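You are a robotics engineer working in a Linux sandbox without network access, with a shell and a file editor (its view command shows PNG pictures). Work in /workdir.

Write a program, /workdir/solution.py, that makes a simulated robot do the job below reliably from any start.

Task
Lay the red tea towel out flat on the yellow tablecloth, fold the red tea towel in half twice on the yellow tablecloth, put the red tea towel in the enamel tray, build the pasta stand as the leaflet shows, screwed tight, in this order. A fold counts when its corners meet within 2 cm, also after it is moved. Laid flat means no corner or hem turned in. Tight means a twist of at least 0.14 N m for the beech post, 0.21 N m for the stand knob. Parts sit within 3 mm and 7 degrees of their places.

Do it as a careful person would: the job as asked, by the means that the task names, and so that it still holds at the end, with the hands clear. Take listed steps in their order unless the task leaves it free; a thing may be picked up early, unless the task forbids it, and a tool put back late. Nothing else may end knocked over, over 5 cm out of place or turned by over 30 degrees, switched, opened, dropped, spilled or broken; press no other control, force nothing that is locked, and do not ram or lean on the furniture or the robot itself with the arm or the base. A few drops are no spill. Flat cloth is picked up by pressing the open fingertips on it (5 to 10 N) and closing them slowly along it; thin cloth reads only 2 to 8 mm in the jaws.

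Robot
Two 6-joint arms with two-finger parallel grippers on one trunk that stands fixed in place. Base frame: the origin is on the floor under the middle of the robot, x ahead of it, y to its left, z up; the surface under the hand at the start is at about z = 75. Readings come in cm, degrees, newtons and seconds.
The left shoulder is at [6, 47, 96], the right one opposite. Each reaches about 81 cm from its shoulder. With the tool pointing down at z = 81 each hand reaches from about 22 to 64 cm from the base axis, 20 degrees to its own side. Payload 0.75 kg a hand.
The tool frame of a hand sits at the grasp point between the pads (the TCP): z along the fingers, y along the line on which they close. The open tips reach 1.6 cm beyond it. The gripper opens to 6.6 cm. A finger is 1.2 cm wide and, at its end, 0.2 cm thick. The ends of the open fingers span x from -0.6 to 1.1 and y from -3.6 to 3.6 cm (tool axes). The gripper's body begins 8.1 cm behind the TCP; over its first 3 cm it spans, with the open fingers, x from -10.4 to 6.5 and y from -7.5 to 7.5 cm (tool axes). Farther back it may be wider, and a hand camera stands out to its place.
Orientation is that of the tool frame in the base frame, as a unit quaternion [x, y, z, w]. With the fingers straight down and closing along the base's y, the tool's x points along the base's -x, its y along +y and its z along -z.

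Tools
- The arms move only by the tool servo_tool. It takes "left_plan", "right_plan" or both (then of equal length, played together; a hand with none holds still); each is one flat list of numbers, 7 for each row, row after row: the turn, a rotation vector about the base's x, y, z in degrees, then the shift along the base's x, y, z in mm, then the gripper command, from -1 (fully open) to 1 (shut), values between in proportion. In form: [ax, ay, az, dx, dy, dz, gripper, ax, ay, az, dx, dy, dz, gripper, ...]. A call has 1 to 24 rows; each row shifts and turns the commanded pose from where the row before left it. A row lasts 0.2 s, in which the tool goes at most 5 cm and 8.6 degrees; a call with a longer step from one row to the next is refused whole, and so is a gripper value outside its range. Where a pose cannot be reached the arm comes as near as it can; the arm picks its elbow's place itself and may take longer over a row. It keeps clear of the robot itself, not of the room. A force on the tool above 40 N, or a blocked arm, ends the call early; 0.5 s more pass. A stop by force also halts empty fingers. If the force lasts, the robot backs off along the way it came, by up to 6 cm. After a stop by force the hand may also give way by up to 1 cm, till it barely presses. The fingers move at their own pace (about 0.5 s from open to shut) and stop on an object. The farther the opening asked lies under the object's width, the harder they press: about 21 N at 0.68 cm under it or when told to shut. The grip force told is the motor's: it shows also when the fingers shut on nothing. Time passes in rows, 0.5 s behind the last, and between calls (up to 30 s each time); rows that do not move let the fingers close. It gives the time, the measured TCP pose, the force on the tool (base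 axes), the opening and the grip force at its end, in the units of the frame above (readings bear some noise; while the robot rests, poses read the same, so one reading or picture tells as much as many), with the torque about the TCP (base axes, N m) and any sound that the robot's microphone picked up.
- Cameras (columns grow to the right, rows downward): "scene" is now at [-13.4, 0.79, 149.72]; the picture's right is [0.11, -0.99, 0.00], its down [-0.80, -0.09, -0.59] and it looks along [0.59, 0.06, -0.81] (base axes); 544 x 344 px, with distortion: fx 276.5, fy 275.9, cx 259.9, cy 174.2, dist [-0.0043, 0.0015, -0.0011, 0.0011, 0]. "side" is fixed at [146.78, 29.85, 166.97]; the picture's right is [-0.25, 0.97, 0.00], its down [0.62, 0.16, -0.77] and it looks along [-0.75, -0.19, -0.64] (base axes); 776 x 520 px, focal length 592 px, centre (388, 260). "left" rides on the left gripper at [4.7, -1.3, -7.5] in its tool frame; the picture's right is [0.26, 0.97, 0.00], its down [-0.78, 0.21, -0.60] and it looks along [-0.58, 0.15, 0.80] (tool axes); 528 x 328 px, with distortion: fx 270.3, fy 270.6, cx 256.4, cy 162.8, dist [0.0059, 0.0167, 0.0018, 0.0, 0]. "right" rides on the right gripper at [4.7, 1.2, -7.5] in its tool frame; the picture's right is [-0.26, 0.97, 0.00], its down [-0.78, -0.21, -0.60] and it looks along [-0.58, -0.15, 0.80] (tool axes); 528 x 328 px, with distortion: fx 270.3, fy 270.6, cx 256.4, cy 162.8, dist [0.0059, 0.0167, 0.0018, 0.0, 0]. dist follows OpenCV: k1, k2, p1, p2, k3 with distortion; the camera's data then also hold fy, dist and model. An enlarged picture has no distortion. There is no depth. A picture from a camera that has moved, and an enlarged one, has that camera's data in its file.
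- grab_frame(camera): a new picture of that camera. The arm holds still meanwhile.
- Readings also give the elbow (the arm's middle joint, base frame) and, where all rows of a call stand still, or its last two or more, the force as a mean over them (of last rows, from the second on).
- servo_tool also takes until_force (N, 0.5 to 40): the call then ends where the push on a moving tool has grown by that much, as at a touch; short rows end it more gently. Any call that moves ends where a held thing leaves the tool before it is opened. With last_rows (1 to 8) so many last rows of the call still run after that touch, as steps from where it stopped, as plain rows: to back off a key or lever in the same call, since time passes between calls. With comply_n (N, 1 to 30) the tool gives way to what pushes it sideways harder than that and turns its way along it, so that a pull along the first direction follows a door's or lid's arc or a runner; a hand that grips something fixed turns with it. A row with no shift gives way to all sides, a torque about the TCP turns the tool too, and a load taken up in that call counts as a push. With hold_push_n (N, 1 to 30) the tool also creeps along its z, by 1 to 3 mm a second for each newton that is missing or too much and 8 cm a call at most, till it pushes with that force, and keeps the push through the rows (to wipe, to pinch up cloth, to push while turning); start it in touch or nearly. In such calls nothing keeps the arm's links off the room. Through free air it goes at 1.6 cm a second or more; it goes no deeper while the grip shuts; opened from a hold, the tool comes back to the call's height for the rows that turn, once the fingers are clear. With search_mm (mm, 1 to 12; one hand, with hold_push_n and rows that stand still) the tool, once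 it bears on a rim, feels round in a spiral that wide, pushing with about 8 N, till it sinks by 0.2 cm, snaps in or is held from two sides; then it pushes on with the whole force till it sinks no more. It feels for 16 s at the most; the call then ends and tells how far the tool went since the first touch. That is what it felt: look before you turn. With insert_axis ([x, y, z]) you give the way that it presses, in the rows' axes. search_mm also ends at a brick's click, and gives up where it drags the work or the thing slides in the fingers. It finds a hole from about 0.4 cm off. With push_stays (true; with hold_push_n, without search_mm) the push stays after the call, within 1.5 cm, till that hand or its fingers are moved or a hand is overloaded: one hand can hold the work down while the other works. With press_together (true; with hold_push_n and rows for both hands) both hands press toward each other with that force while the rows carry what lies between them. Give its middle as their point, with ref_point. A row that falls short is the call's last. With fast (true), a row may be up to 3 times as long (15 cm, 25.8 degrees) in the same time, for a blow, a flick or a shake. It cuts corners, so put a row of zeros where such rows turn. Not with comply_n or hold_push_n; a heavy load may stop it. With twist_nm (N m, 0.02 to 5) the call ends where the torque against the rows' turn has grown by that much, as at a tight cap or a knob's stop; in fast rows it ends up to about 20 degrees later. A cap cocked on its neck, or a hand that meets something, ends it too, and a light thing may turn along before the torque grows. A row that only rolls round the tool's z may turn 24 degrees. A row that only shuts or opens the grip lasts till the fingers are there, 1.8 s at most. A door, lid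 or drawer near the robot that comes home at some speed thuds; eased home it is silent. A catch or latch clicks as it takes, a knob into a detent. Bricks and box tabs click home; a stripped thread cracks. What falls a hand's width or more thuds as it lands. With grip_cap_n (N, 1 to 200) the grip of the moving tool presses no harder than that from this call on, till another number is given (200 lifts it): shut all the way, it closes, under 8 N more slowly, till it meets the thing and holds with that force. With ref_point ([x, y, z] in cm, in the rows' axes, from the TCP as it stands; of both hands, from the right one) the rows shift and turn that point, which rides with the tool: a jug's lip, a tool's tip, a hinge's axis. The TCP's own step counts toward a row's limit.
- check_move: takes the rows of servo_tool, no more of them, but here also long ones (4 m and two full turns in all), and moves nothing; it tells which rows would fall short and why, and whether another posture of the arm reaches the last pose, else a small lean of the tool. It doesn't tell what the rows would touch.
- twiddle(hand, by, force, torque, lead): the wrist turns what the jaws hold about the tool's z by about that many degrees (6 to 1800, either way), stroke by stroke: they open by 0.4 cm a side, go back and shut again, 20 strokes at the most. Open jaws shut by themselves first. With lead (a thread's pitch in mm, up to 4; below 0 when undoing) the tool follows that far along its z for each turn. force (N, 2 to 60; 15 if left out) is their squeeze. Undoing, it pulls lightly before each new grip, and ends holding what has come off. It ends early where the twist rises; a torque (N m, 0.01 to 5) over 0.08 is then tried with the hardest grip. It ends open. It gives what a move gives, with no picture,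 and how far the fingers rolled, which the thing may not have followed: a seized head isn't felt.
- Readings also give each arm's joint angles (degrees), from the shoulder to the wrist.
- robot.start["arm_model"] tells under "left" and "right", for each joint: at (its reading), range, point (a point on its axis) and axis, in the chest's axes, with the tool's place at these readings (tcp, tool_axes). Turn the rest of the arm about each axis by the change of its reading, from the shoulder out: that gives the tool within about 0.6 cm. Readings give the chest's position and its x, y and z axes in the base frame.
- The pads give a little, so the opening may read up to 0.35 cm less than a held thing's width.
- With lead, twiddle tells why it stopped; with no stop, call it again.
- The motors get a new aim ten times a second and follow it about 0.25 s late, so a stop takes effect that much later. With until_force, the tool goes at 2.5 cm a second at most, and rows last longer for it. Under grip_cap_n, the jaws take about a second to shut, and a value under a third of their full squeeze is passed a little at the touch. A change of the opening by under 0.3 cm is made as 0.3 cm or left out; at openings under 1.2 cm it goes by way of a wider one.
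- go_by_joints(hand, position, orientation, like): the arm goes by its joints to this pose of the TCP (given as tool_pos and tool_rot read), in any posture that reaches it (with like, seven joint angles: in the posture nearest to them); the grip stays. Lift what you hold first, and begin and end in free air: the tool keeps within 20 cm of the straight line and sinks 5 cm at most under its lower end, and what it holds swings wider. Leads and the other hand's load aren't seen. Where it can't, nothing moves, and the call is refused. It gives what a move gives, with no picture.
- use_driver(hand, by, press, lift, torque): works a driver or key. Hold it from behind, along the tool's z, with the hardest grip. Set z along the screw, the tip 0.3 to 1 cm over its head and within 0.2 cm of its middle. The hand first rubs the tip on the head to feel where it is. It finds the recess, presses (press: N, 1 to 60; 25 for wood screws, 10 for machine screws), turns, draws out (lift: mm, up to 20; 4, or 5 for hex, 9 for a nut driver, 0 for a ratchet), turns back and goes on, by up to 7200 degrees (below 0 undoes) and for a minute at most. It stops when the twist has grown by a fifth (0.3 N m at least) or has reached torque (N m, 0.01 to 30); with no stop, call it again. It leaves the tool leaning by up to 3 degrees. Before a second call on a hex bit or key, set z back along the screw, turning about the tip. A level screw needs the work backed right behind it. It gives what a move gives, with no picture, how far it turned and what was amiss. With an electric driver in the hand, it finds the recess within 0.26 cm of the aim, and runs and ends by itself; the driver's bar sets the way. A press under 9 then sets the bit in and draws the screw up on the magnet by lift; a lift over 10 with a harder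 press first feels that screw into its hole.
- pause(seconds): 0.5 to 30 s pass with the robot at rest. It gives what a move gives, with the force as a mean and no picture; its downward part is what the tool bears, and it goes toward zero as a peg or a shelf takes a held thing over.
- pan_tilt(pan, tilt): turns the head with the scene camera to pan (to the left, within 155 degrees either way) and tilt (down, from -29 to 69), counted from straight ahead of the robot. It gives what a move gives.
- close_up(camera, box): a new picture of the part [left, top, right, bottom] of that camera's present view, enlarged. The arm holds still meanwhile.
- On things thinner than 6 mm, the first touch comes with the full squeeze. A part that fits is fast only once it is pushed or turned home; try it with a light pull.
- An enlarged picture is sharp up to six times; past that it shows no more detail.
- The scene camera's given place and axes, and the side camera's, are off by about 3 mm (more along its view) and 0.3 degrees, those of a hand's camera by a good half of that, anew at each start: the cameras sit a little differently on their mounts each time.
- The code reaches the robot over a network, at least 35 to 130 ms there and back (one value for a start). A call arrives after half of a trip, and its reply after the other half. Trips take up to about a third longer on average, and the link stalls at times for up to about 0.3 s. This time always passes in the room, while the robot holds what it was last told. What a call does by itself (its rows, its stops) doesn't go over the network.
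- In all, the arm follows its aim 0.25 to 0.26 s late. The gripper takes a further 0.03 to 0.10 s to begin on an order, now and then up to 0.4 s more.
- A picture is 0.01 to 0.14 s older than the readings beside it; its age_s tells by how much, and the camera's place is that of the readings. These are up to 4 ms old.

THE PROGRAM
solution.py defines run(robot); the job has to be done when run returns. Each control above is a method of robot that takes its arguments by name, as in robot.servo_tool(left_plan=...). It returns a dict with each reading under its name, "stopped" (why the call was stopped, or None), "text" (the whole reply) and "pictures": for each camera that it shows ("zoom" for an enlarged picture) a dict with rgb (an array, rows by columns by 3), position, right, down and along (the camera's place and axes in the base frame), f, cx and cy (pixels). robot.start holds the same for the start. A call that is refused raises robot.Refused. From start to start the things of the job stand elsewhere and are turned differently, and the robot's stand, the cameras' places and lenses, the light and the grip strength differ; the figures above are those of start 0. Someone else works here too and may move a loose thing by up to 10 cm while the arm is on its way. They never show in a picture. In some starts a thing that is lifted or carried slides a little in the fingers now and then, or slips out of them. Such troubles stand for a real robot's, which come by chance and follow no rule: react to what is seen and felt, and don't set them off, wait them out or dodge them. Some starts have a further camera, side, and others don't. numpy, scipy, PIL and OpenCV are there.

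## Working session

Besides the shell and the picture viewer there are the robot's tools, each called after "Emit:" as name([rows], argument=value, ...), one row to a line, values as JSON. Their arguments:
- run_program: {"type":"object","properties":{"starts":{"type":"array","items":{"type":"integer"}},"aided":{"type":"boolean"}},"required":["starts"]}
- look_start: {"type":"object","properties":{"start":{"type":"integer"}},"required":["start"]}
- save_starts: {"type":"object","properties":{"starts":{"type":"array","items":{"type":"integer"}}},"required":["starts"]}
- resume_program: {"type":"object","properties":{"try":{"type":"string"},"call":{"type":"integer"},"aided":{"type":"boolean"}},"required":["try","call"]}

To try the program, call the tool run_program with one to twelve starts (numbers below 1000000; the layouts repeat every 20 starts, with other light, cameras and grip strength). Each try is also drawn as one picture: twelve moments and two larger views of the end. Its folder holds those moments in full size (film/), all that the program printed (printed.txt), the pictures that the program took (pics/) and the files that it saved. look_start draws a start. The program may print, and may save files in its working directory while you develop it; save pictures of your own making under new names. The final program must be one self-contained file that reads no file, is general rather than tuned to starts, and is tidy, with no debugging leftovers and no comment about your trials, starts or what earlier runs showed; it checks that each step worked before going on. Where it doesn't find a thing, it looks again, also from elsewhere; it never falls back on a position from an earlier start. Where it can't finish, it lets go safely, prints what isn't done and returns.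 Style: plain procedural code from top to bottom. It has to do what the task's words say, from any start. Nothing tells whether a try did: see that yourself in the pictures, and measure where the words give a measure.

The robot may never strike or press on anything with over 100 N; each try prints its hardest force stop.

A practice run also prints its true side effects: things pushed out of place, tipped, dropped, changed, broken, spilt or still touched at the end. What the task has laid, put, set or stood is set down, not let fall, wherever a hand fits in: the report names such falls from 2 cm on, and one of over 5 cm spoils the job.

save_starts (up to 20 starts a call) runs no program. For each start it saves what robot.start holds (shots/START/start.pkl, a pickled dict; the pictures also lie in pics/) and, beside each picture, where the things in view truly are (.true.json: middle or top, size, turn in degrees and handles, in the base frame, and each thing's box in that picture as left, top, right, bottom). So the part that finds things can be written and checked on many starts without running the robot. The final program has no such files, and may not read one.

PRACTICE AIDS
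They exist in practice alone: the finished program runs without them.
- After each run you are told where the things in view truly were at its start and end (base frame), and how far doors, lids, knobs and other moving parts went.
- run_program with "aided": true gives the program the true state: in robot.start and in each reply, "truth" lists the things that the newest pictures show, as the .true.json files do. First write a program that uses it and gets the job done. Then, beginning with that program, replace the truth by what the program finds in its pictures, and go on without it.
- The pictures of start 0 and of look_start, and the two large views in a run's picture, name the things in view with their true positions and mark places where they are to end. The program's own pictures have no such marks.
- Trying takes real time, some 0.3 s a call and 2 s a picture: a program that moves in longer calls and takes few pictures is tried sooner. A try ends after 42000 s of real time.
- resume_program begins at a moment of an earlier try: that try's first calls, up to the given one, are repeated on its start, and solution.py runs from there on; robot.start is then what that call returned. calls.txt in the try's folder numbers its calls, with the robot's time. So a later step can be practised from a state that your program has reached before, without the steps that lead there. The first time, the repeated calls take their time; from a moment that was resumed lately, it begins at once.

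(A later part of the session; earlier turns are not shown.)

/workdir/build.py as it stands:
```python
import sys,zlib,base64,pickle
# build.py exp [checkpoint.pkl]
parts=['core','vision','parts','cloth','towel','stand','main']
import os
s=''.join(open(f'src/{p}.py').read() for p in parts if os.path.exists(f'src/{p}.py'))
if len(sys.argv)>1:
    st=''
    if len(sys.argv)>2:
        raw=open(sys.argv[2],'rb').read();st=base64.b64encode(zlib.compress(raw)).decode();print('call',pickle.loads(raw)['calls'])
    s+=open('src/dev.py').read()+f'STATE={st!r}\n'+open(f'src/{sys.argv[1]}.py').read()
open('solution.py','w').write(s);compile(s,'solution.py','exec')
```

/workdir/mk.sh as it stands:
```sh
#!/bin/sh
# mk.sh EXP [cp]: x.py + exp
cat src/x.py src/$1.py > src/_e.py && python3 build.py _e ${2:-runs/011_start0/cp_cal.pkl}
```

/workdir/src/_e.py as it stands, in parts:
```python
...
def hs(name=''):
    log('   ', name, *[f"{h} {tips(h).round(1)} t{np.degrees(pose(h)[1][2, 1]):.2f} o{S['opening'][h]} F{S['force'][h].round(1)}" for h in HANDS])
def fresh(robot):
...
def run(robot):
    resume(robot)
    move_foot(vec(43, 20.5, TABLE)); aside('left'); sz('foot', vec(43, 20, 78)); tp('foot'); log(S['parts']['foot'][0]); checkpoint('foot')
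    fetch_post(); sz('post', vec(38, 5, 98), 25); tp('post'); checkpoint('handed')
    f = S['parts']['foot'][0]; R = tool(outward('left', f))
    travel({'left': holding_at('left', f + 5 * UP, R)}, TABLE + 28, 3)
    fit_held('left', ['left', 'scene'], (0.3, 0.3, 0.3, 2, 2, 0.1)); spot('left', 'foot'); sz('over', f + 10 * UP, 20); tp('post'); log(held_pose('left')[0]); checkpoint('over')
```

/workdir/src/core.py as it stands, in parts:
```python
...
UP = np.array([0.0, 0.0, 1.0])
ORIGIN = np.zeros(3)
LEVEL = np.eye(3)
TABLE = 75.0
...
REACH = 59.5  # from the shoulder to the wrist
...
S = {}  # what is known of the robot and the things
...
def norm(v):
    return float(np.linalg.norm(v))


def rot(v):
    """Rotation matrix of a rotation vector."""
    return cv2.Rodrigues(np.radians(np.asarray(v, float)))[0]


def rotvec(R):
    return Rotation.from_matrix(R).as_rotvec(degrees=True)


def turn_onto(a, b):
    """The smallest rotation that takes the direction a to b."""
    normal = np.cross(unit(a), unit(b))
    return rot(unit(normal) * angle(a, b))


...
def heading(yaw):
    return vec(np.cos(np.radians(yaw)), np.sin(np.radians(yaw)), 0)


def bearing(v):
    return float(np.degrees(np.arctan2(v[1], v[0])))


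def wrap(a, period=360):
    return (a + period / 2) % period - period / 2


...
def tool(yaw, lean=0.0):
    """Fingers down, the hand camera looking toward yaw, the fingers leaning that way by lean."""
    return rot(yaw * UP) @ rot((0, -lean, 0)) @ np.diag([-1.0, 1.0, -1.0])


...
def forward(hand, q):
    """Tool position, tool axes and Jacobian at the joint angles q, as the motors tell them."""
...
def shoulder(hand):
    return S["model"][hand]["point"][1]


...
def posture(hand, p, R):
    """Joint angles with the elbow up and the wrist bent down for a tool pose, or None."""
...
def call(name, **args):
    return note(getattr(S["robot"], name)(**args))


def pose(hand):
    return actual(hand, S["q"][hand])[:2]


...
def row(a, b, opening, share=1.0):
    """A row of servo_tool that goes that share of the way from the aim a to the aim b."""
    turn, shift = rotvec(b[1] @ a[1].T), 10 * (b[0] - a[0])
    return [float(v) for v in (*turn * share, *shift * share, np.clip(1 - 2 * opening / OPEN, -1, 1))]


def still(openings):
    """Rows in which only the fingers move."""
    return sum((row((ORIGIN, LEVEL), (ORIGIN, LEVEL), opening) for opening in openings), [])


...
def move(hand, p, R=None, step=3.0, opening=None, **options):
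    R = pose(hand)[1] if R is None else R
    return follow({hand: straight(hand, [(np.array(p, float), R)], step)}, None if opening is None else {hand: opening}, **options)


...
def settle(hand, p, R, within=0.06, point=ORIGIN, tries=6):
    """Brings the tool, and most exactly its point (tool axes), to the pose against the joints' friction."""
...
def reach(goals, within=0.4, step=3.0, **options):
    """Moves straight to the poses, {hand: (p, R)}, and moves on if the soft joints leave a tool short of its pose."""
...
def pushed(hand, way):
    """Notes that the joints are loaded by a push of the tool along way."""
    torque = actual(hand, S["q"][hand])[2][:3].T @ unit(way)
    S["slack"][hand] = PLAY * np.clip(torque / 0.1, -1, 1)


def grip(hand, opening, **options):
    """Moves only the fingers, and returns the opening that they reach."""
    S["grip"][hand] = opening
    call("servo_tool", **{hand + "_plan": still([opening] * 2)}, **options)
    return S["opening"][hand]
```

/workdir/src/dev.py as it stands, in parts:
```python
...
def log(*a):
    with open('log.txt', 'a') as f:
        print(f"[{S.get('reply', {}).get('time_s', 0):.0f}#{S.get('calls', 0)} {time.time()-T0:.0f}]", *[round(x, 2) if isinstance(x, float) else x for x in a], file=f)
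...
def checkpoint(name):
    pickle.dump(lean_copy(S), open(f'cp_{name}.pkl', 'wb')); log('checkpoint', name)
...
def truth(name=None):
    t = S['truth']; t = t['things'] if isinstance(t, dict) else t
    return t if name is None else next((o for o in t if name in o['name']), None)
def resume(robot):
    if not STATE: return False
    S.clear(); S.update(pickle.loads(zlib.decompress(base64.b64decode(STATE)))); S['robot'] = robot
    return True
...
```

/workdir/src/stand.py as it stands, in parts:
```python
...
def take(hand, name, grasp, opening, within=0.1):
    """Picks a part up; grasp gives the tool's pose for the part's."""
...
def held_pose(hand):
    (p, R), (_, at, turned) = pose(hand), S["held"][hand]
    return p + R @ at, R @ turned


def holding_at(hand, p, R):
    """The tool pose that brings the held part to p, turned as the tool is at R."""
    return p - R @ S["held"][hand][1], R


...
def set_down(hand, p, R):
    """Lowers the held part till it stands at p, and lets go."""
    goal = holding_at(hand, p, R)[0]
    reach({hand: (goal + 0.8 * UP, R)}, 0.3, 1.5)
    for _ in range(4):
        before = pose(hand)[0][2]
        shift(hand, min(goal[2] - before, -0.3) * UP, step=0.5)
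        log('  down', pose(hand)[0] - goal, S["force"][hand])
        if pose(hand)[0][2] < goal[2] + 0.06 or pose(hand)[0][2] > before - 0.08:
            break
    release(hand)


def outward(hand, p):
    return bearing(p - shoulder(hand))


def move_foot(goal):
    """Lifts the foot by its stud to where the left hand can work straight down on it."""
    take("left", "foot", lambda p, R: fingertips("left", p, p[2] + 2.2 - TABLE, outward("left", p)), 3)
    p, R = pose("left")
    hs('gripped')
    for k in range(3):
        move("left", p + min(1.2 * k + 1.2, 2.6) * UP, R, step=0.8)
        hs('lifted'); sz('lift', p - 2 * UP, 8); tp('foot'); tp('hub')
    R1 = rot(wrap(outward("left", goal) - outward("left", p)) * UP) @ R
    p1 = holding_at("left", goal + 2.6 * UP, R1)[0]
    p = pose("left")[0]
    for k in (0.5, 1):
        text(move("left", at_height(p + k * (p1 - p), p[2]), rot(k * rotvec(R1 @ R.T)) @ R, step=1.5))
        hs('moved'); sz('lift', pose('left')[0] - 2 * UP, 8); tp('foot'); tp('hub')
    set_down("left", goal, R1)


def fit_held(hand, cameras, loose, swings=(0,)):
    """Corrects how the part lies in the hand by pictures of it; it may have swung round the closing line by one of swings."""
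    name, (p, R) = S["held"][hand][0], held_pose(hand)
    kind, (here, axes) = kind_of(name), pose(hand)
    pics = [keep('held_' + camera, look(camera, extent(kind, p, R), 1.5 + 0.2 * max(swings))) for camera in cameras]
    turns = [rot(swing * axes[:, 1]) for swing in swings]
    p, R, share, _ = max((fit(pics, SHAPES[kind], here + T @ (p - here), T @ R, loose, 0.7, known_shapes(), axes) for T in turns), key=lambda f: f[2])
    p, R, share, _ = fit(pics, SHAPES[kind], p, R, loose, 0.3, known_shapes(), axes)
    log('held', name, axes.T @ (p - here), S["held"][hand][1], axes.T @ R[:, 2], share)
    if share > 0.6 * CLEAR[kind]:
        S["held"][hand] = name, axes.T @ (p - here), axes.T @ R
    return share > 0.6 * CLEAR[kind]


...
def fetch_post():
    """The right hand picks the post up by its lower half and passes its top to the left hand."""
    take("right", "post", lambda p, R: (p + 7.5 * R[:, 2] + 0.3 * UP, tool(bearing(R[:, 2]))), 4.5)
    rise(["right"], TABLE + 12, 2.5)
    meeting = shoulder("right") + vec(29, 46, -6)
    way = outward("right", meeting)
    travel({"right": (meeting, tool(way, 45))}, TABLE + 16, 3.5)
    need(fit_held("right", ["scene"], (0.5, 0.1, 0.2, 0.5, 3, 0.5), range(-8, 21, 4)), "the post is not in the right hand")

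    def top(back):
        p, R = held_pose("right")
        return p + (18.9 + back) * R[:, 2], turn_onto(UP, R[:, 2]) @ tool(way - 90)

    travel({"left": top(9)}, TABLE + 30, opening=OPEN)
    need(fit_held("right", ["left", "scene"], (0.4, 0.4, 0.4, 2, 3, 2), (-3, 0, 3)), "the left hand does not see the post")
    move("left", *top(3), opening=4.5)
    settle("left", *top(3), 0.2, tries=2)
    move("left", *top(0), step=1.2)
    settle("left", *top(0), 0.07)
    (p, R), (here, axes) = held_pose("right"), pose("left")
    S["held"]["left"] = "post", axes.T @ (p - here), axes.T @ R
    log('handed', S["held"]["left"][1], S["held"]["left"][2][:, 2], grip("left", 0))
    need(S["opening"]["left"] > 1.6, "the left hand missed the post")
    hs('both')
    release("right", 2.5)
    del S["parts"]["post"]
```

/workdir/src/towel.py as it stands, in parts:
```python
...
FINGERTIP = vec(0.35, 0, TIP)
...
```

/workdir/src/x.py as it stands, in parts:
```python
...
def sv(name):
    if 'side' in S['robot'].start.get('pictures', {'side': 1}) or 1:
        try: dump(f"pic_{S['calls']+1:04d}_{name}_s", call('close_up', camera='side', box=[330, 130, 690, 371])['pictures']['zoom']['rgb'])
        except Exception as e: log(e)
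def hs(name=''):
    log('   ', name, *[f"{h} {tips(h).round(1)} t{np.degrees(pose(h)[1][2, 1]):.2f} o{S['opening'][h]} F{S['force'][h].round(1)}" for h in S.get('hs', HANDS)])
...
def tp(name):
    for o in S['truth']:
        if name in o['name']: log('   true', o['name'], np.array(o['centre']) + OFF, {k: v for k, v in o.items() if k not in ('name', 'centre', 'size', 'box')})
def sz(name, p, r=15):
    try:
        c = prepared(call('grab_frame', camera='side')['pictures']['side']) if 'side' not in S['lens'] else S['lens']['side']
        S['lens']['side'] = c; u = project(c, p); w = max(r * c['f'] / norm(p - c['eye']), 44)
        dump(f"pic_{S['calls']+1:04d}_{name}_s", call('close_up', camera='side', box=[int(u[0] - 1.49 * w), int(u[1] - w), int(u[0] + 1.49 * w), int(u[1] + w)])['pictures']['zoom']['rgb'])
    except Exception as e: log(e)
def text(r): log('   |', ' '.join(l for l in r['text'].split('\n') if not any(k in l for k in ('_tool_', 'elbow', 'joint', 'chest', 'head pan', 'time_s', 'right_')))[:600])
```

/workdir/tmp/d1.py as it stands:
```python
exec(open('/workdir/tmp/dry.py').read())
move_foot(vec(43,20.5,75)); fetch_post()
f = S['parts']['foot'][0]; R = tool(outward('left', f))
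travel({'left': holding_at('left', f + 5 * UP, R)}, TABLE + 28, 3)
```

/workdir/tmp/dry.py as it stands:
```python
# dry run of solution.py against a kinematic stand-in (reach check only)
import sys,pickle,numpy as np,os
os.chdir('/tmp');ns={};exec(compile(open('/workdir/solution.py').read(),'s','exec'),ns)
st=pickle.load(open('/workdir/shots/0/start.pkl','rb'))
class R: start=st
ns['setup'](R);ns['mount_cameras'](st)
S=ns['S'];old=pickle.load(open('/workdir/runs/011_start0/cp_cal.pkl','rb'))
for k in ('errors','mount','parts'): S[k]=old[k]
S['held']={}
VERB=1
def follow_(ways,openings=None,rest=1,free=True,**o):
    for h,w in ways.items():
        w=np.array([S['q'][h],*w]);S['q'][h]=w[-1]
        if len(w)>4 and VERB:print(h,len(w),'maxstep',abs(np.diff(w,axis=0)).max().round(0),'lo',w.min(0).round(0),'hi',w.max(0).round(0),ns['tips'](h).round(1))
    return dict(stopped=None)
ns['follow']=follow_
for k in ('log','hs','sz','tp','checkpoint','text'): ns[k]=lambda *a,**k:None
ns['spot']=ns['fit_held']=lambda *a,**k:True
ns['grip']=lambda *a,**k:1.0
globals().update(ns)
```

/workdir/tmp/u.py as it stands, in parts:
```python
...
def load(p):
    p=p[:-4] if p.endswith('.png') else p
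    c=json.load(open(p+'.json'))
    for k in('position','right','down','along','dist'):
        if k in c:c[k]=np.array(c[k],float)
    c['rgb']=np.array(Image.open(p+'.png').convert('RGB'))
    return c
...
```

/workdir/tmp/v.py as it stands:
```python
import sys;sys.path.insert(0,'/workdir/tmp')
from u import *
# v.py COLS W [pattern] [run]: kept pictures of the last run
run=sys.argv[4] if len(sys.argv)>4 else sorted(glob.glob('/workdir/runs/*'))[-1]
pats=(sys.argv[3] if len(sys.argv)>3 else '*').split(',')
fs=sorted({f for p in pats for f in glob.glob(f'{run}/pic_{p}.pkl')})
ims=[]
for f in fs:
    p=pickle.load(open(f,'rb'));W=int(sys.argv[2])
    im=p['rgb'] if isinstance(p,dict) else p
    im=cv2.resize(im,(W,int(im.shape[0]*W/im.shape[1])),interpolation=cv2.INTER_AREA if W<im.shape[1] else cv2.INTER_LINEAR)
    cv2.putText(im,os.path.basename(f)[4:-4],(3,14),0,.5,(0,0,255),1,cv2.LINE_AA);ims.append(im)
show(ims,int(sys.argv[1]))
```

```bash
cd /workdir && cat > lg.sh <<'E'
#!/bin/sh
r=$(ls -d runs/* | tail -1); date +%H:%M; echo $r; sed -e 's/  */ /g' -e "s/'foot_top_z'/z/" $r/log.txt | grep -v "${1:-zzzz}" | cut -c1-${2:-230}; grep -A12 Traceback $r/printed.txt | tail -8
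E
chmod +x lg.sh; sed -i "s/for h in HANDS\])$/for h in S.get('hs', HANDS)])/" src/x.py; ./lg.sh | sed 's/ right \[.*//' && python3 tmp/v.py 4 330
```

```text
10:02
runs/039_start0
[34#15 111] spot foot [50.54 3.36 75.9 ] [ 0.01 0.05 -0. ] [-0. 0. -0.] 0.94
[42#22 127] take foot [-0.1 -0.01 -0.13] [ 0.06 -0.19 -0.18] [-7.5 8.3 4.1]
[43#23 130] gripped left [50.6 3.3 78.2] t0.26 o0.72 F[-2.4 2.5 5.4]
[45#24 134] lifted left [50.4 3.6 78.7] t0.29 o0.72 F[-6.7 7.5 -7.6]
[45#26 136] true marble foot [50.3 3.55 78.1 ] {'yaw': -90.0, 'tilt': 1, z: [76.2, 79.9]}
[45#26 136] true walnut hub [35. 5.35 77. ] {'yaw': -90.0, 'tilt': 0, z: [75.9, 78.1]}
[46#27 139] lifted left [50.6 3.3 79.6] t0.28 o0.72 F[ -3.6 2.8 -10.9]
[46#28 140] true marble foot [50.5 3.35 78.9 ] {'yaw': -90.0, 'tilt': 0, z: [77.1, 80.7]}
[46#28 140] true walnut hub [35. 5.35 77. ] {'yaw': -90.0, 'tilt': 0, z: [75.9, 78.1]}
[48#29 142] lifted left [50.5 3.4 79.3] t0.33 o0.72 F[ 12.7 -11.2 -11.3]
[48#30 143] true marble foot [50.3 3.45 78.6 ] {'yaw': -90.0, 'tilt': 1, z: [76.8, 80.4]}
[48#30 143] true walnut hub [35. 5.35 77. ] {'yaw': -90.0, 'tilt': 0, z: [75.9, 78.1]}
[49#31 149] stopped: servo_tool stopped in row 5 (left hand): the arm was blocked; the commanded pose is now the measured one
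[49#31 149] | left_contact_force: [-8.4, 8.9, -2.4] left_moment: [0.02, -0.09, 0.03] left_opening: 0.72 left_grasp_force: 21.5 stops so far: 1 stopped in row 5 (left hand): the arm was blocked; the commanded pose is now the measur
[49#31 149] moved left [48.7 6.4 78.2] t0.20 o0.72 F[-8.4 8.9 -2.4]
[49#32 150] true marble foot [48.8 6.25 77.6 ] {'yaw': -88.0, 'tilt': 0, z: [75.9, 79.3]}
[49#32 150] true walnut hub [34.4 6.15 77. ] {'yaw': -89.0, 'tilt': 0, z: [75.9, 78.1]}
[53#33 163] | left_contact_force: [6.5, -4.6, -11.4] left_moment: [0.11, 0.14, -0.02] left_opening: 0.72 left_grasp_force: 21.2 stops so far: 1
[53#33 163] moved left [42.6 20.2 78.4] t0.39 o0.72 F[ 6.5 -4.6 -11.4]
[53#34 164] true marble foot [42.7 20.15 77.7 ] {'yaw': -81.0, 'tilt': 1, z: [76.0, 79.5]}
[53#34 164] true walnut hub [34.4 6.15 77. ] {'yaw': -89.0, 'tilt': 0, z: [75.9, 78.1]}
[58#38 174] down [ 0.29 -0.16 0.85] [ 1.1 0. -4.3]
[64#42 187] true marble foot [43.6 20.05 76.7 ] {'yaw': -81.0, 'tilt': 0, z: [75.0, 78.4]}
[64#42 187] [43.35 20.29 75.85]
[64#42 187] checkpoint foot
[71#45 199] spot post [55.49 -4.5 77.7 ] [-0.58 1.24 0. ] [-0. -0. 1.23] 0.92
  File "solution.py", line 1383, in run
    fetch_post(); sz('post', vec(38, 5, 98), 25); tp('post'); checkpoint('handed')
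    ~~~~~~~~~~^^
  File "solution.py", line 1278, in fetch_post
    take("right", "post", lambda p, R: (p + 7.5 * R[:, 2] + 0.3 * UP, tool(bearing(R[:, 2]))), 4.5)
    ~~~~^^^^^^^^^^^^^^^^^^^^^^^^^^^^^^^^^^^^^^^^^^^^^^^^^^^^^^^^^^^^^^^^^^^^^^^^^^^^^^^^^^^^^^^^^^^
  File "solution.py", line 1195, in take
    move(hand, p - 3 * R[:, 2], R, opening=opening)
```

View /workdir/tmp/m.png

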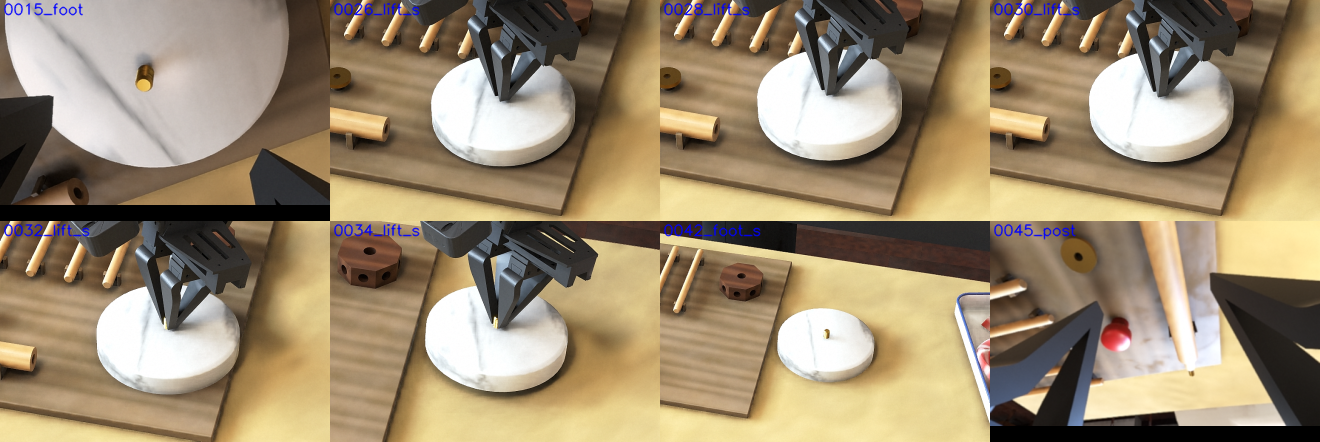

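```bash
cd /workdir
python3 - <<'E'
s=open('src/stand.py').read()
a=s.index('def move_foot');b=s.index('def fit_held')
s=s[:a]+'''def leaning(hand, point, R, toward, spare=2.0, grip_point=ORIGIN):
    """The tool pose with grip_point (tool axes) at point, leaning from R toward a heading as far as the reach asks."""
    for lean in range(0, 80, 2):
        axes = rot(lean * heading(toward - 90)) @ R
        if norm(point - axes @ (grip_point + 20 * UP) - shoulder(hand)) < REACH - spare:
            break
    return point - axes @ grip_point, axes


def move_foot(goal):
    """Lifts the foot by its stud to where the left hand can work straight down on it."""
    take("left", "foot", lambda p, R: leaning("left", p + 2.35 * UP, tool(outward("left", p)), outward("left", p), 4.5, FINGERTIP), 3)
    p, R = pose("left")
    hs('gripped')
    reach({"left": (p + 3 * UP, R)}, 0.8, 1.0)
    hs('lifted'); sv('lift'); tp('foot')
    R = rot(wrap(outward("left", goal) - outward("left", p)) * UP) @ R
    move("left", holding_at("left", goal + 3.2 * UP, R)[0], R, step=1.8)
    hs('moved'); sv('lift'); tp('foot'); tp('hub')
    set_down("left", goal, R)


'''+s[b:]
s=s.replace('''take("right", "post", lambda p, R: (p + 7.5 * R[:, 2] + 0.3 * UP, tool(bearing(R[:, 2]))), 4.5)''','''take("right", "post", lambda p, R: leaning("right", p + 7.5 * R[:, 2], tool(bearing(R[:, 2])), bearing(R[:, 2]) + 90, 1.5, 0.5 * UP), 3.7)''')
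s=s.replace('''        if pose(hand)[0][2] < goal[2] + 0.06 or pose(hand)[0][2] > before - 0.08:''','''        if pose(hand)[0][2] < goal[2] + 0.06 or before - 0.08 < pose(hand)[0][2] < goal[2] + 0.35:''').replace("for _ in range(4):\n        before","for _ in range(6):\n        before")
open('src/stand.py','w').write(s)
E
./mk.sh s2 runs/038_start0/cp_towel.pkl && python3 tmp/d1.py | tail -18
```

```text
call 13
left 10 maxstep 5.0 lo [29.  1. 71.  0. 46. -2.] hi [44. 39. 89.  3. 91. 29.] [48.7  5.1 84.7]
left 5 maxstep 1.0 lo [44. 47. 63.  3. 43. -2.] hi [45. 50. 64.  3. 47. -2.] [50.5  3.3 81.3]
left 12 maxstep 6.0 lo [36. 20. 63.  2. 22. -3.] hi [ 44.  47. 114.   3.  47.  -1.] [43.  20.5 80.6]
left 5 maxstep 2.0 lo [ 36.  16. 115.   3.  17.  -3.] hi [ 36.  25. 118.   3.  23.  -3.] [41.5 21.6 82. ]
right 11 maxstep 8.0 lo [36. 29. 50. -5. 72. 54.] hi [ 54.  50.  55.   0.  96. 127.] [ 55.  -12.9  83.5]
right 6 maxstep 3.0 lo [ 35.  53.  43.  -5.  66. 126.] hi [ 35.  58.  49.  -5.  77. 127.] [ 56.2 -12.9  85.4]Traceback (most recent call last):
  File "/workdir/tmp/d1.py", line 2, in <module>
    move_foot(vec(43,20.5,75)); fetch_post()
                                ~~~~~~~~~~^^
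  File "s", line 1287, in fetch_post
  File "s", line 309, in travel
  File "s", line 289, in route
Failed: the right arm does not reach [35.0, -1.0, 90.0]
```

```bash
cd /workdir && cat > tmp/d2.py <<'E'
exec(open('/workdir/tmp/dry.py').read())
for off in ((29,46,-6),(32,51,-6),(28,53,-6),(30,50,-3),(30,55,-6),(26,50,-3)):
  for lean in (35,40,45,50):
    m=shoulder('right')+off;way=outward('right',m);R=tool(way,lean);qr=posture('right',m,R);ax=-R[:,0]
    out=[posture('left',m+(11.4+b)*ax,turn_onto(UP,ax)@tool(way-90)) for b in (0,9)]
    print(off,lean,qr if qr is None else qr.round(0),*[q if q is None else q.round(0) for q in out])
E
python3 tmp/d2.py
```

```text
(29, 46, -6) 35 [57. 22. 98.  1. 26. -1.] [ 31.  33.  76.  59.  79. -19.] [ 23.  31.  69.  57.  91. -16.]
(29, 46, -6) 40 [ 57.  21. 103.   1.  17.  -1.] [ 33.  32.  74.  54.  78. -14.] [ 25.  30.  66.  52.  90. -11.]
(29, 46, -6) 45 None [35. 31. 72. 49. 78. -9.] [28. 29. 62. 47. 91. -6.]
(29, 46, -6) 50 None [38. 30. 69. 43. 78. -4.] [31. 29. 58. 43. 92. -1.]
(32, 51, -6) 35 [57. 32. 81.  1. 33. -1.] [ 25.  33.  76.  57.  84. -22.] [ 16.  34.  65.  55.  96. -18.]
(32, 51, -6) 40 [57. 31. 86.  1. 24. -1.] [ 27.  32.  74.  53.  83. -18.] [ 19.  32.  63.  51.  96. -14.]
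(32, 51, -6) 45 [57. 30. 91.  1. 16. -1.] [ 29.  30.  72.  48.  82. -14.] [ 21.  30.  60.  47.  96. -10.]
(32, 51, -6) 50 None [31. 29. 70. 43. 82. -9.] [24. 30. 57. 43. 96. -6.]
(28, 53, -6) 35 [62. 32. 82.  1. 32. -1.] [ 24.  22.  95.  59.  77. -27.] [ 15.  20.  87.  56.  89. -24.]
(28, 53, -6) 40 [62. 30. 87.  1. 24. -1.] [ 27.  20.  93.  55.  75. -21.] [ 17.  18.  85.  51.  88. -19.]
(28, 53, -6) 45 [62. 29. 92.  1. 15. -1.] [ 29.  19.  91.  50.  74. -16.] [ 20.  16.  83.  47.  88. -13.]
(28, 53, -6) 50 None [ 32.  18.  89.  44.  74. -10.] [24. 15. 79. 42. 88. -8.]
(30, 50, -3) 35 [59. 27. 85.  1. 35. -1.] [ 27.  28.  79.  58.  83. -18.] [ 18.  28.  69.  56.  95. -15.]
(30, 50, -3) 40 [59. 25. 90.  1. 26. -1.] [ 29.  27.  77.  53.  82. -14.] [ 20.  26.  66.  52.  95. -11.]
(30, 50, -3) 45 [59. 24. 94.  1. 18. -1.] [31. 26. 74. 48. 82. -9.] [23. 26. 62. 47. 96. -6.]
(30, 50, -3) 50 None [33. 25. 71. 43. 82. -5.] [26. 25. 58. 43. 97. -1.]
(30, 55, -6) 35 [61. 37. 73.  1. 36. -1.] [ 21.  24.  91.  58.  81. -27.] [ 12.  24.  82.  54.  93. -24.]
(30, 55, -6) 40 [61. 35. 79.  1. 28. -1.] [ 23.  22.  90.  53.  79. -23.] [ 14.  21.  80.  51.  92. -20.]
(30, 55, -6) 45 [61. 34. 83.  1. 19. -1.] [ 25.  21.  88.  49.  78. -18.] [ 17.  19.  78.  47.  92. -15.]
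(30, 55, -6) 50 None [ 28.  20.  86.  44.  77. -13.] [ 21.  18.  75.  42.  92. -10.]
(26, 50, -3) 35 [62. 23. 91.  1. 32. -1.] [ 29.  19.  94.  60.  75. -20.] [ 19.  16.  87.  57.  88. -18.]
(26, 50, -3) 40 [62. 22. 95.  1. 24. -1.] [ 31.  17.  91.  55.  74. -15.] [ 22.  15.  84.  52.  88. -12.]
(26, 50, -3) 45 [ 62.  21. 100.   1.  16.  -1.] [34. 16. 89. 49. 74. -9.] [25. 14. 80. 48. 88. -7.]
(26, 50, -3) 50 None [36. 16. 85. 44. 74. -3.] [29. 14. 76. 43. 89. -1.]
```

```bash
cd /workdir && sed -i 's/vec(29, 46, -6)/vec(30, 50, -3)/' src/stand.py && ./mk.sh s2 runs/038_start0/cp_towel.pkl && python3 tmp/d1.py | tail -5
```

```text
call 13
right 6 maxstep 3.0 lo [ 35.  53.  43.  -5.  66. 126.] hi [ 35.  58.  49.  -5.  77. 127.] [ 56.2 -12.9  85.4]
right 22 maxstep 7.0 lo [35. 24. 37. -5. 18. -1.] hi [ 59.  53.  94.   1.  84. 126.] [36.5  3.8 91.6]
left 11 maxstep 9.0 lo [23. -1. 63.  3. 23. -7.] hi [ 36.  26. 118.  47.  96.  -2.] [ 42.7  14.9 106. ]
right 5 maxstep 2.0 lo [59. 15. 94.  1. 18. -1.] hi [ 59.  24. 101.   1.  20.  -1.] [34.6  0.7 95.2]
left 12 maxstep 6.0 lo [ 30.  18.  69.   3.  82. -10.] hi [35. 26. 78. 48. 91. -2.] [42.7 20.7 97.3]
```

Emit:
resume_program(try="038_start0", call=13, aided=true)

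```text
start 0: the program ran to its end; ended at 114 s after 62 calls; force stops 0; side effects: stand post is still touched; picture: runs/040_start0/film.png
truly, at the start (base frame, cm): red tea towel middle [46.5, 27.4, 76.0], its own corners [[29.7, 34.5, 75.1], [28.4, 21.3, 75.1], [63.8, 21.8, 75.1], [61.5, 36.3, 75.1]], 51% lying open; yellow tablecloth top [58.6, 16.1, 75.0], turned -90.0 degrees; towel tray top [39.6, 48.6, 75.4], turned -75.0 degrees; marble foot middle [50.1, 3.1, 77.6], turned -90.0 degrees; walnut hub middle [34.6, 5.1, 77.0], turned -90.0 degrees; brass washer middle [49.1, -12.9, 76.9], turned -90.0 degrees; drying rod middle [36.1, -2.4, 77.1], turned -90.0 degrees; drying rod middle [36.1, -6.2, 77.1], turned -90.0 degrees; drying rod middle [36.1, -10.0, 77.1], turned -90.0 degrees; drying rod middle [36.1, -13.8, 77.1], turned -90.0 degrees; drying rod middle [36.1, -17.6, 77.1], turned -90.0 degrees; drying rod middle [36.1, -21.4, 77.1], turned -90.0 degrees; drying rod middle [36.1, -25.2, 77.1], turned -90.0 degrees; drying rod middle [36.1, -29.0, 77.1], turned -90.0 degrees; beech post middle [55.6, -17.8, 77.7], turned 0.0 degrees; stand knob middle [49.1, -20.9, 77.4], turned -90.0 degrees
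truly, at the end (base frame, cm): red tea towel middle [39.1, 46.5, 78.1], its own corners [[37.5, 51.9, 75.5], [33.5, 44.3, 75.5], [46.5, 45.6, 75.5], [40.7, 50.4, 75.5]], 21% lying open; yellow tablecloth top [58.6, 16.1, 75.0], turned -90.0 degrees; towel tray top [39.6, 48.6, 75.4], turned -75.0 degrees; marble foot middle [43.0, 20.3, 76.7], turned -80.0 degrees; walnut hub middle [34.3, 5.3, 77.0], turned -90.0 degrees; brass washer middle [48.9, -12.6, 76.9], turned -90.0 degrees; drying rod middle [35.8, -2.1, 77.1], turned -90.0 degrees; drying rod middle [35.8, -5.9, 77.1], turned -90.0 degrees; drying rod middle [35.8, -9.7, 77.1], turned -90.0 degrees; drying rod middle [35.9, -13.5, 77.1], turned -90.0 degrees; drying rod middle [35.9, -17.3, 77.1], turned -90.0 degrees; drying rod middle [36.0, -21.1, 77.1], turned -90.0 degrees; drying rod middle [36.0, -24.8, 77.1], turned -90.0 degrees; drying rod middle [36.0, -28.6, 77.1], turned -90.0 degrees; beech post middle [42.7, 20.5, 92.1], turned 51.0 degrees; stand knob middle [48.9, -20.5, 77.4], turned -90.0 degrees
```

```bash
cd /workdir && ./lg.sh && python3 tmp/v.py 4 330
```

```text
10:07
runs/040_start0
[34#15 8] spot foot [50.53 3.38 75.9 ] [ 0. 0.07 -0. ] [-0. -0. -0.] 0.85
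[42#22 29] take foot [-0.12 -0.04 -0.03] [-0.06 -0.4 0.06] [ 0. -0.6 4.9]
[43#23 34] gripped left [50.6 3.3 78.3] t0.24 o0.72 F[-0.7 -0.3 4.5] right [ 27.7 -14.5 97.8] t0.99 o6.59 F[4.4 6. 1.3]
[48#26 48] stopped: servo_tool stopped in row 4 (left hand): the arm was blocked; the commanded pose is now the measured one
[48#26 48] lifted left [50.3 3.5 79. ] t0.20 o0.72 F[ 1.1 -1. -5.2] right [ 27.6 -14.5 97.8] t1.23 o6.59 F[-1. -0.6 -0.9]
[48#27 50] true marble foot [50.3 3.55 78.3 ] {'yaw': -90.0, 'tilt': 0, z: [76.5, 80.0]}
[52#28 60] moved left [42.6 20.7 80. ] t0.14 o0.72 F[ 5.4 -4.8 -11.2] right [ 27.6 -14.5 97.8] t1.22 o6.59 F[-1.3 -0.1 0.4]
[52#29 61] true marble foot [42.7 20.45 79.3 ] {'yaw': -81.0, 'tilt': 2, z: [77.3, 81.3]}
[52#29 61] true walnut hub [34.8 5.55 77. ] {'yaw': -90.0, 'tilt': 0, z: [75.9, 78.1]}
[56#33 70] down [0.09 0.29 0.13] [-0.8 0.1 -2.5]
[57#34 74] down [ 0.18 0.19 -0.05] [ 0.7 0.5 -0.4]
[64#39 84] true marble foot [43.4 20.55 76.7 ] {'yaw': -80.0, 'tilt': 0, z: [75.0, 78.4]}
[64#39 84] [43.2 20.7 74.95]
[64#39 84] checkpoint foot
[71#42 97] spot post [55.81 -5.17 77.7 ] [-0.26 0.56 0. ] [-0. -0. 0.62] 0.84
[80#49 116] take post [-0.12 -0.04 0.2 ] [-0.29 -0.19 -0.09] [-2.6 -2. 2.6]
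[88#53 141] held post [ 7.49 0.23 -0.17] [7.62 0. 0.3 ] [-1. -0.01 0.02] 0.74
[93#56 155] held post [ 7.52 -0.12 0.35] [ 7.49 0.23 -0.17] [-1. 0.01 0. ] 0.77
[107#67 187] handed [-0.24 -0.15 18.78] [ 0. 0. -1.] 2.09
[107#67 187] both left [ 40. 10.2 100. ] t-43.44 o2.09 F[ 1. 0.1 -0.5] right [36.8 4. 92.6] t1.79 o1.87 F[ 4.7 6.9 -1.2]
[110#70 196] true beech post [38.3 6.35 96.5 ] {'yaw': 56.0, 'tilt': 50, z: [88.1, 104.9]}
[110#70 196] checkpoint handed
[114#73 204] held post [-0.21 -0.19 18.93] [-0.24 -0.15 18.78] [-0. 0.01 -1. ] 0.84
[114#74 206] spot foot [43.34 20.5 74.95] [ 0.14 -0.2 0. ] [-0. 0. -0.] 0.62
[114#75 207] true beech post [43.1 20.75 92.1 ] {'yaw': 51.0, 'tilt': 2, z: [80.2, 104.0]}
[114#75 207] [42.86 20.65 80.16]
[114#75 207] checkpoint over
```

View /workdir/tmp/m.png

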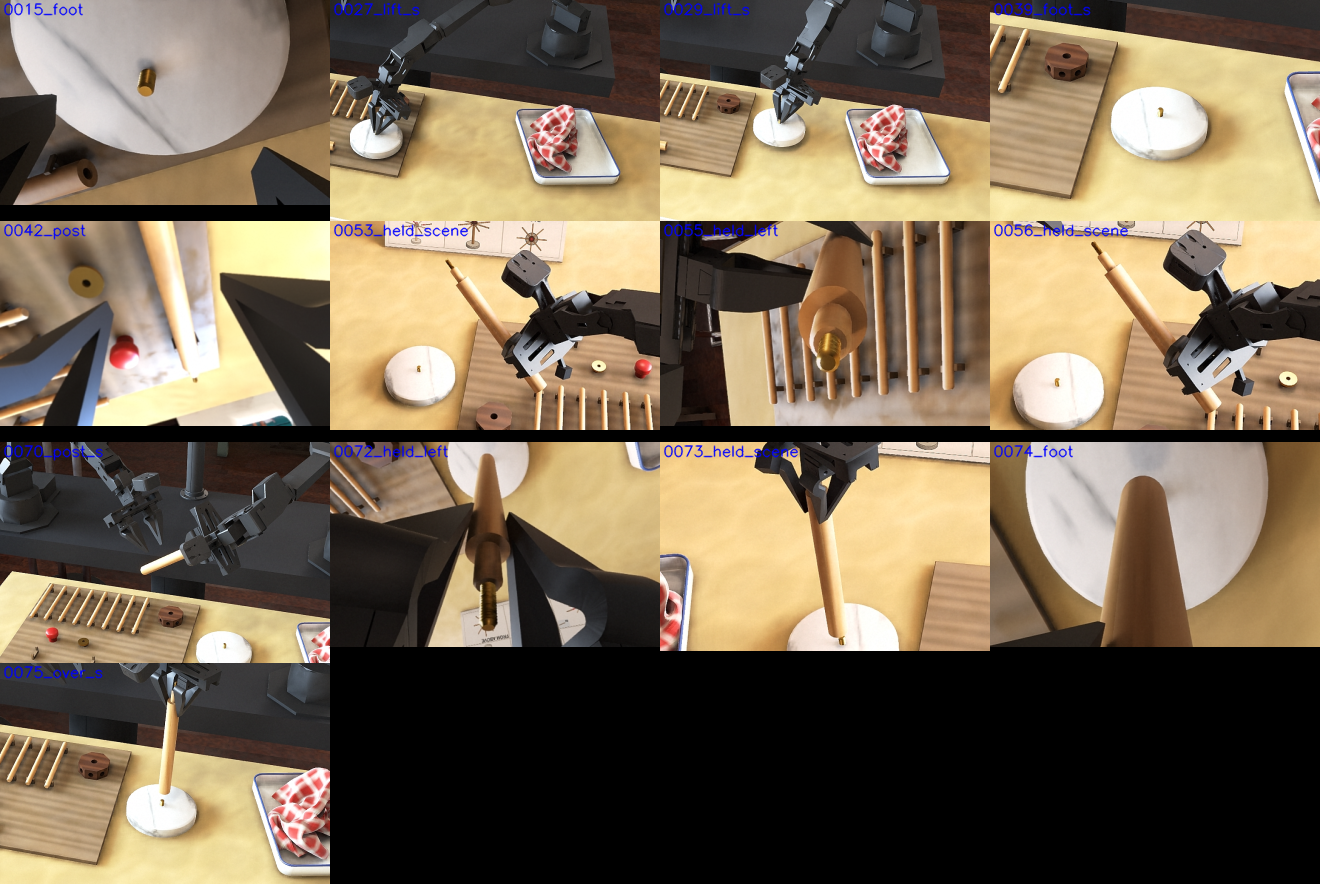

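```bash
cd /workdir
cat >> src/stand.py <<'E'


def line_up(hand, p, axis, within=0.06):
    """Brings the held part's origin to p and its axis along axis."""
    _, at, turned = S["held"][hand]
    R = turn_onto(held_pose(hand)[1][:, 2], axis) @ pose(hand)[1]
    move(hand, p - R @ at, R, step=1.2)
    return settle(hand, p - R @ at, R, within, at)


def feel_in(hand, way, push, **options):
    """Presses the held part along way and feels for the hole."""
    reply = call("servo_tool", **{hand + "_plan": still([S["grip"][hand]] * 6)}, hold_push_n=push, search_mm=5, insert_axis=[float(v) for v in way], **options)
    text(reply)
    pushed(hand, way)
    return reply
E
cat > src/s3.py <<'E'

def run(robot):
    resume(robot); S['hs'] = ['left']
    f = S['parts']['foot'][0]; f[2] = TABLE
    log(line_up('left', f + 3.9 * UP, UP), held_pose('left')[0] - f); sz('over', f + 4 * UP, 5); tp('post'); tp('foot')
    feel_in('left', -UP, 10); log(held_pose('left')[0] - f); sz('in', f + 4 * UP, 5); tp('post'); tp('foot')
    for k in range(3):
        text(call('twiddle', hand='left', by=(180, 720, 1800)[k], force=15, torque=0.25, lead=1.25)); hs('tw'); sz('tw', f + 12 * UP, 16); tp('post'); tp('foot')
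    checkpoint('tw')
E
./mk.sh s3 runs/040_start0/cp_over.pkl
```

```text
call 75
```

Emit:
resume_program(try="040_start0", call=75, aided=true)

```text
start 0: the program ran to its end; ended at 284 s after 16 calls; force stops 0; side effects: none; picture: runs/041_start0/film.png
truly, at the start (base frame, cm): red tea towel middle [46.5, 27.4, 76.0], its own corners [[29.7, 34.5, 75.1], [28.4, 21.3, 75.1], [63.8, 21.8, 75.1], [61.5, 36.3, 75.1]], 51% lying open; yellow tablecloth top [58.6, 16.1, 75.0], turned -90.0 degrees; towel tray top [39.6, 48.6, 75.4], turned -75.0 degrees; marble foot middle [50.1, 3.1, 77.6], turned -90.0 degrees; walnut hub middle [34.6, 5.1, 77.0], turned -90.0 degrees; brass washer middle [49.1, -12.9, 76.9], turned -90.0 degrees; drying rod middle [36.1, -2.4, 77.1], turned -90.0 degrees; drying rod middle [36.1, -6.2, 77.1], turned -90.0 degrees; drying rod middle [36.1, -10.0, 77.1], turned -90.0 degrees; drying rod middle [36.1, -13.8, 77.1], turned -90.0 degrees; drying rod middle [36.1, -17.6, 77.1], turned -90.0 degrees; drying rod middle [36.1, -21.4, 77.1], turned -90.0 degrees; drying rod middle [36.1, -25.2, 77.1], turned -90.0 degrees; drying rod middle [36.1, -29.0, 77.1], turned -90.0 degrees; beech post middle [55.6, -17.8, 77.7], turned 0.0 degrees; stand knob middle [49.1, -20.9, 77.4], turned -90.0 degrees
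truly, at the end (base frame, cm): red tea towel middle [39.1, 46.5, 78.1], its own corners [[37.5, 51.9, 75.5], [33.5, 44.3, 75.5], [46.5, 45.6, 75.5], [40.7, 50.4, 75.5]], 21% lying open; yellow tablecloth top [58.6, 16.1, 75.0], turned -90.0 degrees; towel tray top [39.6, 48.6, 75.4], turned -75.0 degrees; marble foot middle [42.5, 20.8, 76.7], turned -137.0 degrees; walnut hub middle [34.3, 5.3, 77.0], turned -90.0 degrees; brass washer middle [48.9, -12.6, 76.9], turned -90.0 degrees; drying rod middle [35.8, -2.1, 77.1], turned -90.0 degrees; drying rod middle [35.8, -5.9, 77.1], turned -90.0 degrees; drying rod middle [35.8, -9.7, 77.1], turned -90.0 degrees; drying rod middle [35.9, -13.5, 77.1], turned -90.0 degrees; drying rod middle [35.9, -17.3, 77.1], turned -90.0 degrees; drying rod middle [36.0, -21.1, 77.1], turned -90.0 degrees; drying rod middle [36.0, -24.8, 77.1], turned -90.0 degrees; drying rod middle [36.0, -28.6, 77.1], turned -90.0 degrees; beech post middle [42.5, 20.8, 89.2], turned -105.0 degrees; stand knob middle [48.9, -20.5, 77.4], turned -90.0 degrees
```

```bash
cd /workdir && ./lg.sh zzz 700 && python3 tmp/v.py 5 260
```

```text
10:16
runs/041_start0
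[122#82 201] False [-0.13 0.02 3.86]
[122#83 202] true beech post [43.2 20.45 90.7 ] {'yaw': 51.0, 'tilt': 0, z: [78.9, 102.6]}
[122#83 202] true marble foot [43.4 20.55 76.7 ] {'yaw': -80.0, 'tilt': 0, z: [75.0, 78.4]}
[140#84 239] | left_contact_force: [3.3, -3.0, 10.6] left_mean force: [1.03, -1.12, 9.48] left_moment: [-0.01, -0.09, -0.01] left_opening: 2.09 left_grasp_force: 21.0 the left tool went since the first touch: [-0.55, -0.12, -0.4] stops so far: 1
[140#84 239] [-0.26 -0.49 2.96]
[140#85 240] true beech post [42.7 20.45 90.2 ] {'yaw': 55.0, 'tilt': 2, z: [78.3, 102.1]}
[140#85 240] true marble foot [43.4 20.55 76.7 ] {'yaw': -80.0, 'tilt': 0, z: [75.0, 78.4]}
[157#86 271] | left_contact_force: [-0.3, -0.8, -1.3] left_mean force: [0.26, -0.01, 0.14] left_moment: [-0.09, -0.15, 0.02] left_opening: 3.38 left_grasp_force: 0.1 stops so far: 1 fingers rolled: 180.0 strokes: 3
[157#86 271] tw left [42.9 20.9 95.2] t1.81 o3.38 F[ 0.3 -0. 0.1]
[157#87 272] true beech post [43.4 20.45 89.5 ] {'yaw': -127.0, 'tilt': 0, z: [77.7, 101.4]}
[157#87 272] true marble foot [43.4 20.45 76.7 ] {'yaw': -80.0, 'tilt': 0, z: [75.0, 78.4]}
[218#88 359] | left_contact_force: [-0.9, 0.4, -1.7] left_mean force: [0.62, -0.17, -2.0] left_moment: [-0.09, -0.05, 0.04] left_opening: 6.59 left_grasp_force: 0.0 stops so far: 1 fingers rolled: 580.0 strokes: 4
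[218#88 359] tw left [43.1 21.1 94.1] t-0.48 o6.59 F[ 0.6 -0.2 -2. ]
[218#89 360] true beech post [42.9 21.05 89.4 ] {'yaw': 13.0, 'tilt': 0, z: [77.5, 101.2]}
[218#89 360] true marble foot [42.9 21.05 76.7 ] {'yaw': -134.0, 'tilt': 0, z: [75.0, 78.4]}
[284#90 459] | left_contact_force: [-0.1, -0.4, 0.1] left_mean force: [-0.1, -0.3, -1.15] left_moment: [-0.02, -0.06, 0.03] left_opening: 3.28 left_grasp_force: 0.0 stops so far: 1 fingers rolled: 480.0 strokes: 8
[284#90 459] tw left [43.1 21.2 93.8] t0.56 o3.28 F[-0.1 -0.3 -1.2]
[284#91 461] true beech post [42.9 21.05 89.2 ] {'yaw': -105.0, 'tilt': 0, z: [77.4, 101.1]}
[284#91 461] true marble foot [42.9 21.05 76.7 ] {'yaw': -137.0, 'tilt': 0, z: [75.0, 78.4]}
[284#91 461] checkpoint tw
```

View /workdir/tmp/m.png

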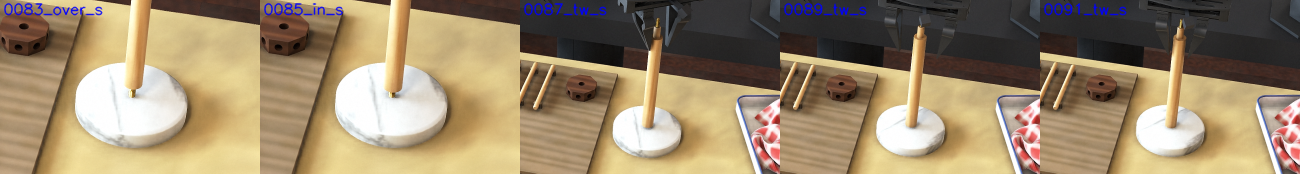

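```bash
cd /workdir
python3 - <<'E'
import pickle
st=pickle.load(open('shots/0/start.pkl','rb'));print(st['arm_model']['left']['range'])
E
cat >> src/stand.py <<'E'


def roll(hand, by, **options):
    """Turns the tool about its own axis by the last joint alone."""
    axis = forward(hand, S["q"][hand] + S["slack"][hand])[1][:, 2]
    n, before = int(abs(by) / 23.5) + 1, S["q"][hand][5]
    rows = row((ORIGIN, LEVEL), (ORIGIN, rot(axis * by / n)), S["grip"][hand]) * n
    reply = call("servo_tool", **{hand + "_plan": rows}, **options)
    log('  roll', by, S["q"][hand][5] - before, reply[hand + "_moment"], S["force"][hand], pose(hand)[0], rotvec(turn_onto(pose(hand)[1][:, 2], -UP)))
    return reply
E
cat > src/s3.py <<'E'

def run(robot):
    resume(robot); S['hs'] = ['left']
    f = S['parts']['foot'][0]; f[2] = TABLE
    log(line_up('left', f + 3.8 * UP, UP, 0.1), held_pose('left')[0] - f); tp('post'); tp('foot')
    call('servo_tool', left_plan=still([0] * 6), hold_push_n=4, insert_axis=[0, 0, -1], push_stays=True); pushed('left', -UP)
    log(held_pose('left')[0] - f, S['force']['left']); sz('in', f + 4 * UP, 5); tp('post')
    roll('left', 140, hold_push_n=4, insert_axis=[0, 0, -1]); log(held_pose('left')[0] - f); sz('in', f + 4 * UP, 5); tp('post'); tp('foot')
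    if truth('post')['foot_top_z'][0] > 78: return
    del S['held']['left']
    for k in range(7):
        grip('left', 3.4)
        if k == 0:
            R = turn_onto(pose('left')[1][:, 2], -UP) @ pose('left')[1]; move('left', f + 21 * UP, R); settle('left', f + 21 * UP, R)
        roll('left', -155 - S['q']['left'][5])
        grip('left', 0)
        r = roll('left', 310, twist_nm=0.2); sz('tw', f + 4 * UP, 7); tp('post'); tp('foot')
        if r['stopped']: text(r); break
    checkpoint('tw')
E
./mk.sh s3 runs/040_start0/cp_over.pkl
```

```text
[[-175.0, 175.0], [-104.0, 70.0], [0.0, 0.0], [2.0, 178.0], [-175.0, 175.0], [-105.0, 126.0], [-175.0, 175.0]]
call 75
```

Emit:
resume_program(try="040_start0", call=75, aided=true)

```text
start 0: the program ran to its end; ended at 161 s after 51 calls; force stops 0; side effects: stand post on the floor; picture: runs/042_start0/film.png
truly, at the start (base frame, cm): red tea towel middle [46.5, 27.4, 76.0], its own corners [[29.7, 34.5, 75.1], [28.4, 21.3, 75.1], [63.8, 21.8, 75.1], [61.5, 36.3, 75.1]], 51% lying open; yellow tablecloth top [58.6, 16.1, 75.0], turned -90.0 degrees; towel tray top [39.6, 48.6, 75.4], turned -75.0 degrees; marble foot middle [50.1, 3.1, 77.6], turned -90.0 degrees; walnut hub middle [34.6, 5.1, 77.0], turned -90.0 degrees; brass washer middle [49.1, -12.9, 76.9], turned -90.0 degrees; drying rod middle [36.1, -2.4, 77.1], turned -90.0 degrees; drying rod middle [36.1, -6.2, 77.1], turned -90.0 degrees; drying rod middle [36.1, -10.0, 77.1], turned -90.0 degrees; drying rod middle [36.1, -13.8, 77.1], turned -90.0 degrees; drying rod middle [36.1, -17.6, 77.1], turned -90.0 degrees; drying rod middle [36.1, -21.4, 77.1], turned -90.0 degrees; drying rod middle [36.1, -25.2, 77.1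], turned -90.0 degrees; drying rod middle [36.1, -29.0, 77.1], turned -90.0 degrees; beech post middle [55.6, -17.8, 77.7], turned 0.0 degrees; stand knob middle [49.1, -20.9, 77.4], turned -90.0 degrees
truly, at the end (base frame, cm): red tea towel middle [39.1, 46.5, 78.1], its own corners [[37.5, 51.9, 75.5], [33.5, 44.3, 75.5], [46.5, 45.6, 75.5], [40.7, 50.4, 75.5]], 21% lying open; yellow tablecloth top [58.6, 16.1, 75.0], turned -90.0 degrees; towel tray top [39.6, 48.6, 75.4], turned -75.0 degrees; marble foot middle [43.0, 20.3, 76.7], turned -80.0 degrees; walnut hub middle [34.3, 5.3, 77.0], turned -90.0 degrees; brass washer middle [48.9, -12.6, 76.9], turned -90.0 degrees; drying rod middle [35.8, -2.1, 77.1], turned -90.0 degrees; drying rod middle [35.8, -5.9, 77.1], turned -90.0 degrees; drying rod middle [35.8, -9.7, 77.1], turned -90.0 degrees; drying rod middle [35.9, -13.5, 77.1], turned -90.0 degrees; drying rod middle [35.9, -17.3, 77.1], turned -90.0 degrees; drying rod middle [36.0, -21.1, 77.1], turned -90.0 degrees; drying rod middle [36.0, -24.8, 77.1], turned -90.0 degrees; drying rod middle [36.0, -28.6, 77.1], turned -90.0 degrees; beech post middle [-14.6, 25.2, 1.1], turned 95.0 degrees; stand knob middle [48.9, -20.5, 77.4], turned -90.0 degrees
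```

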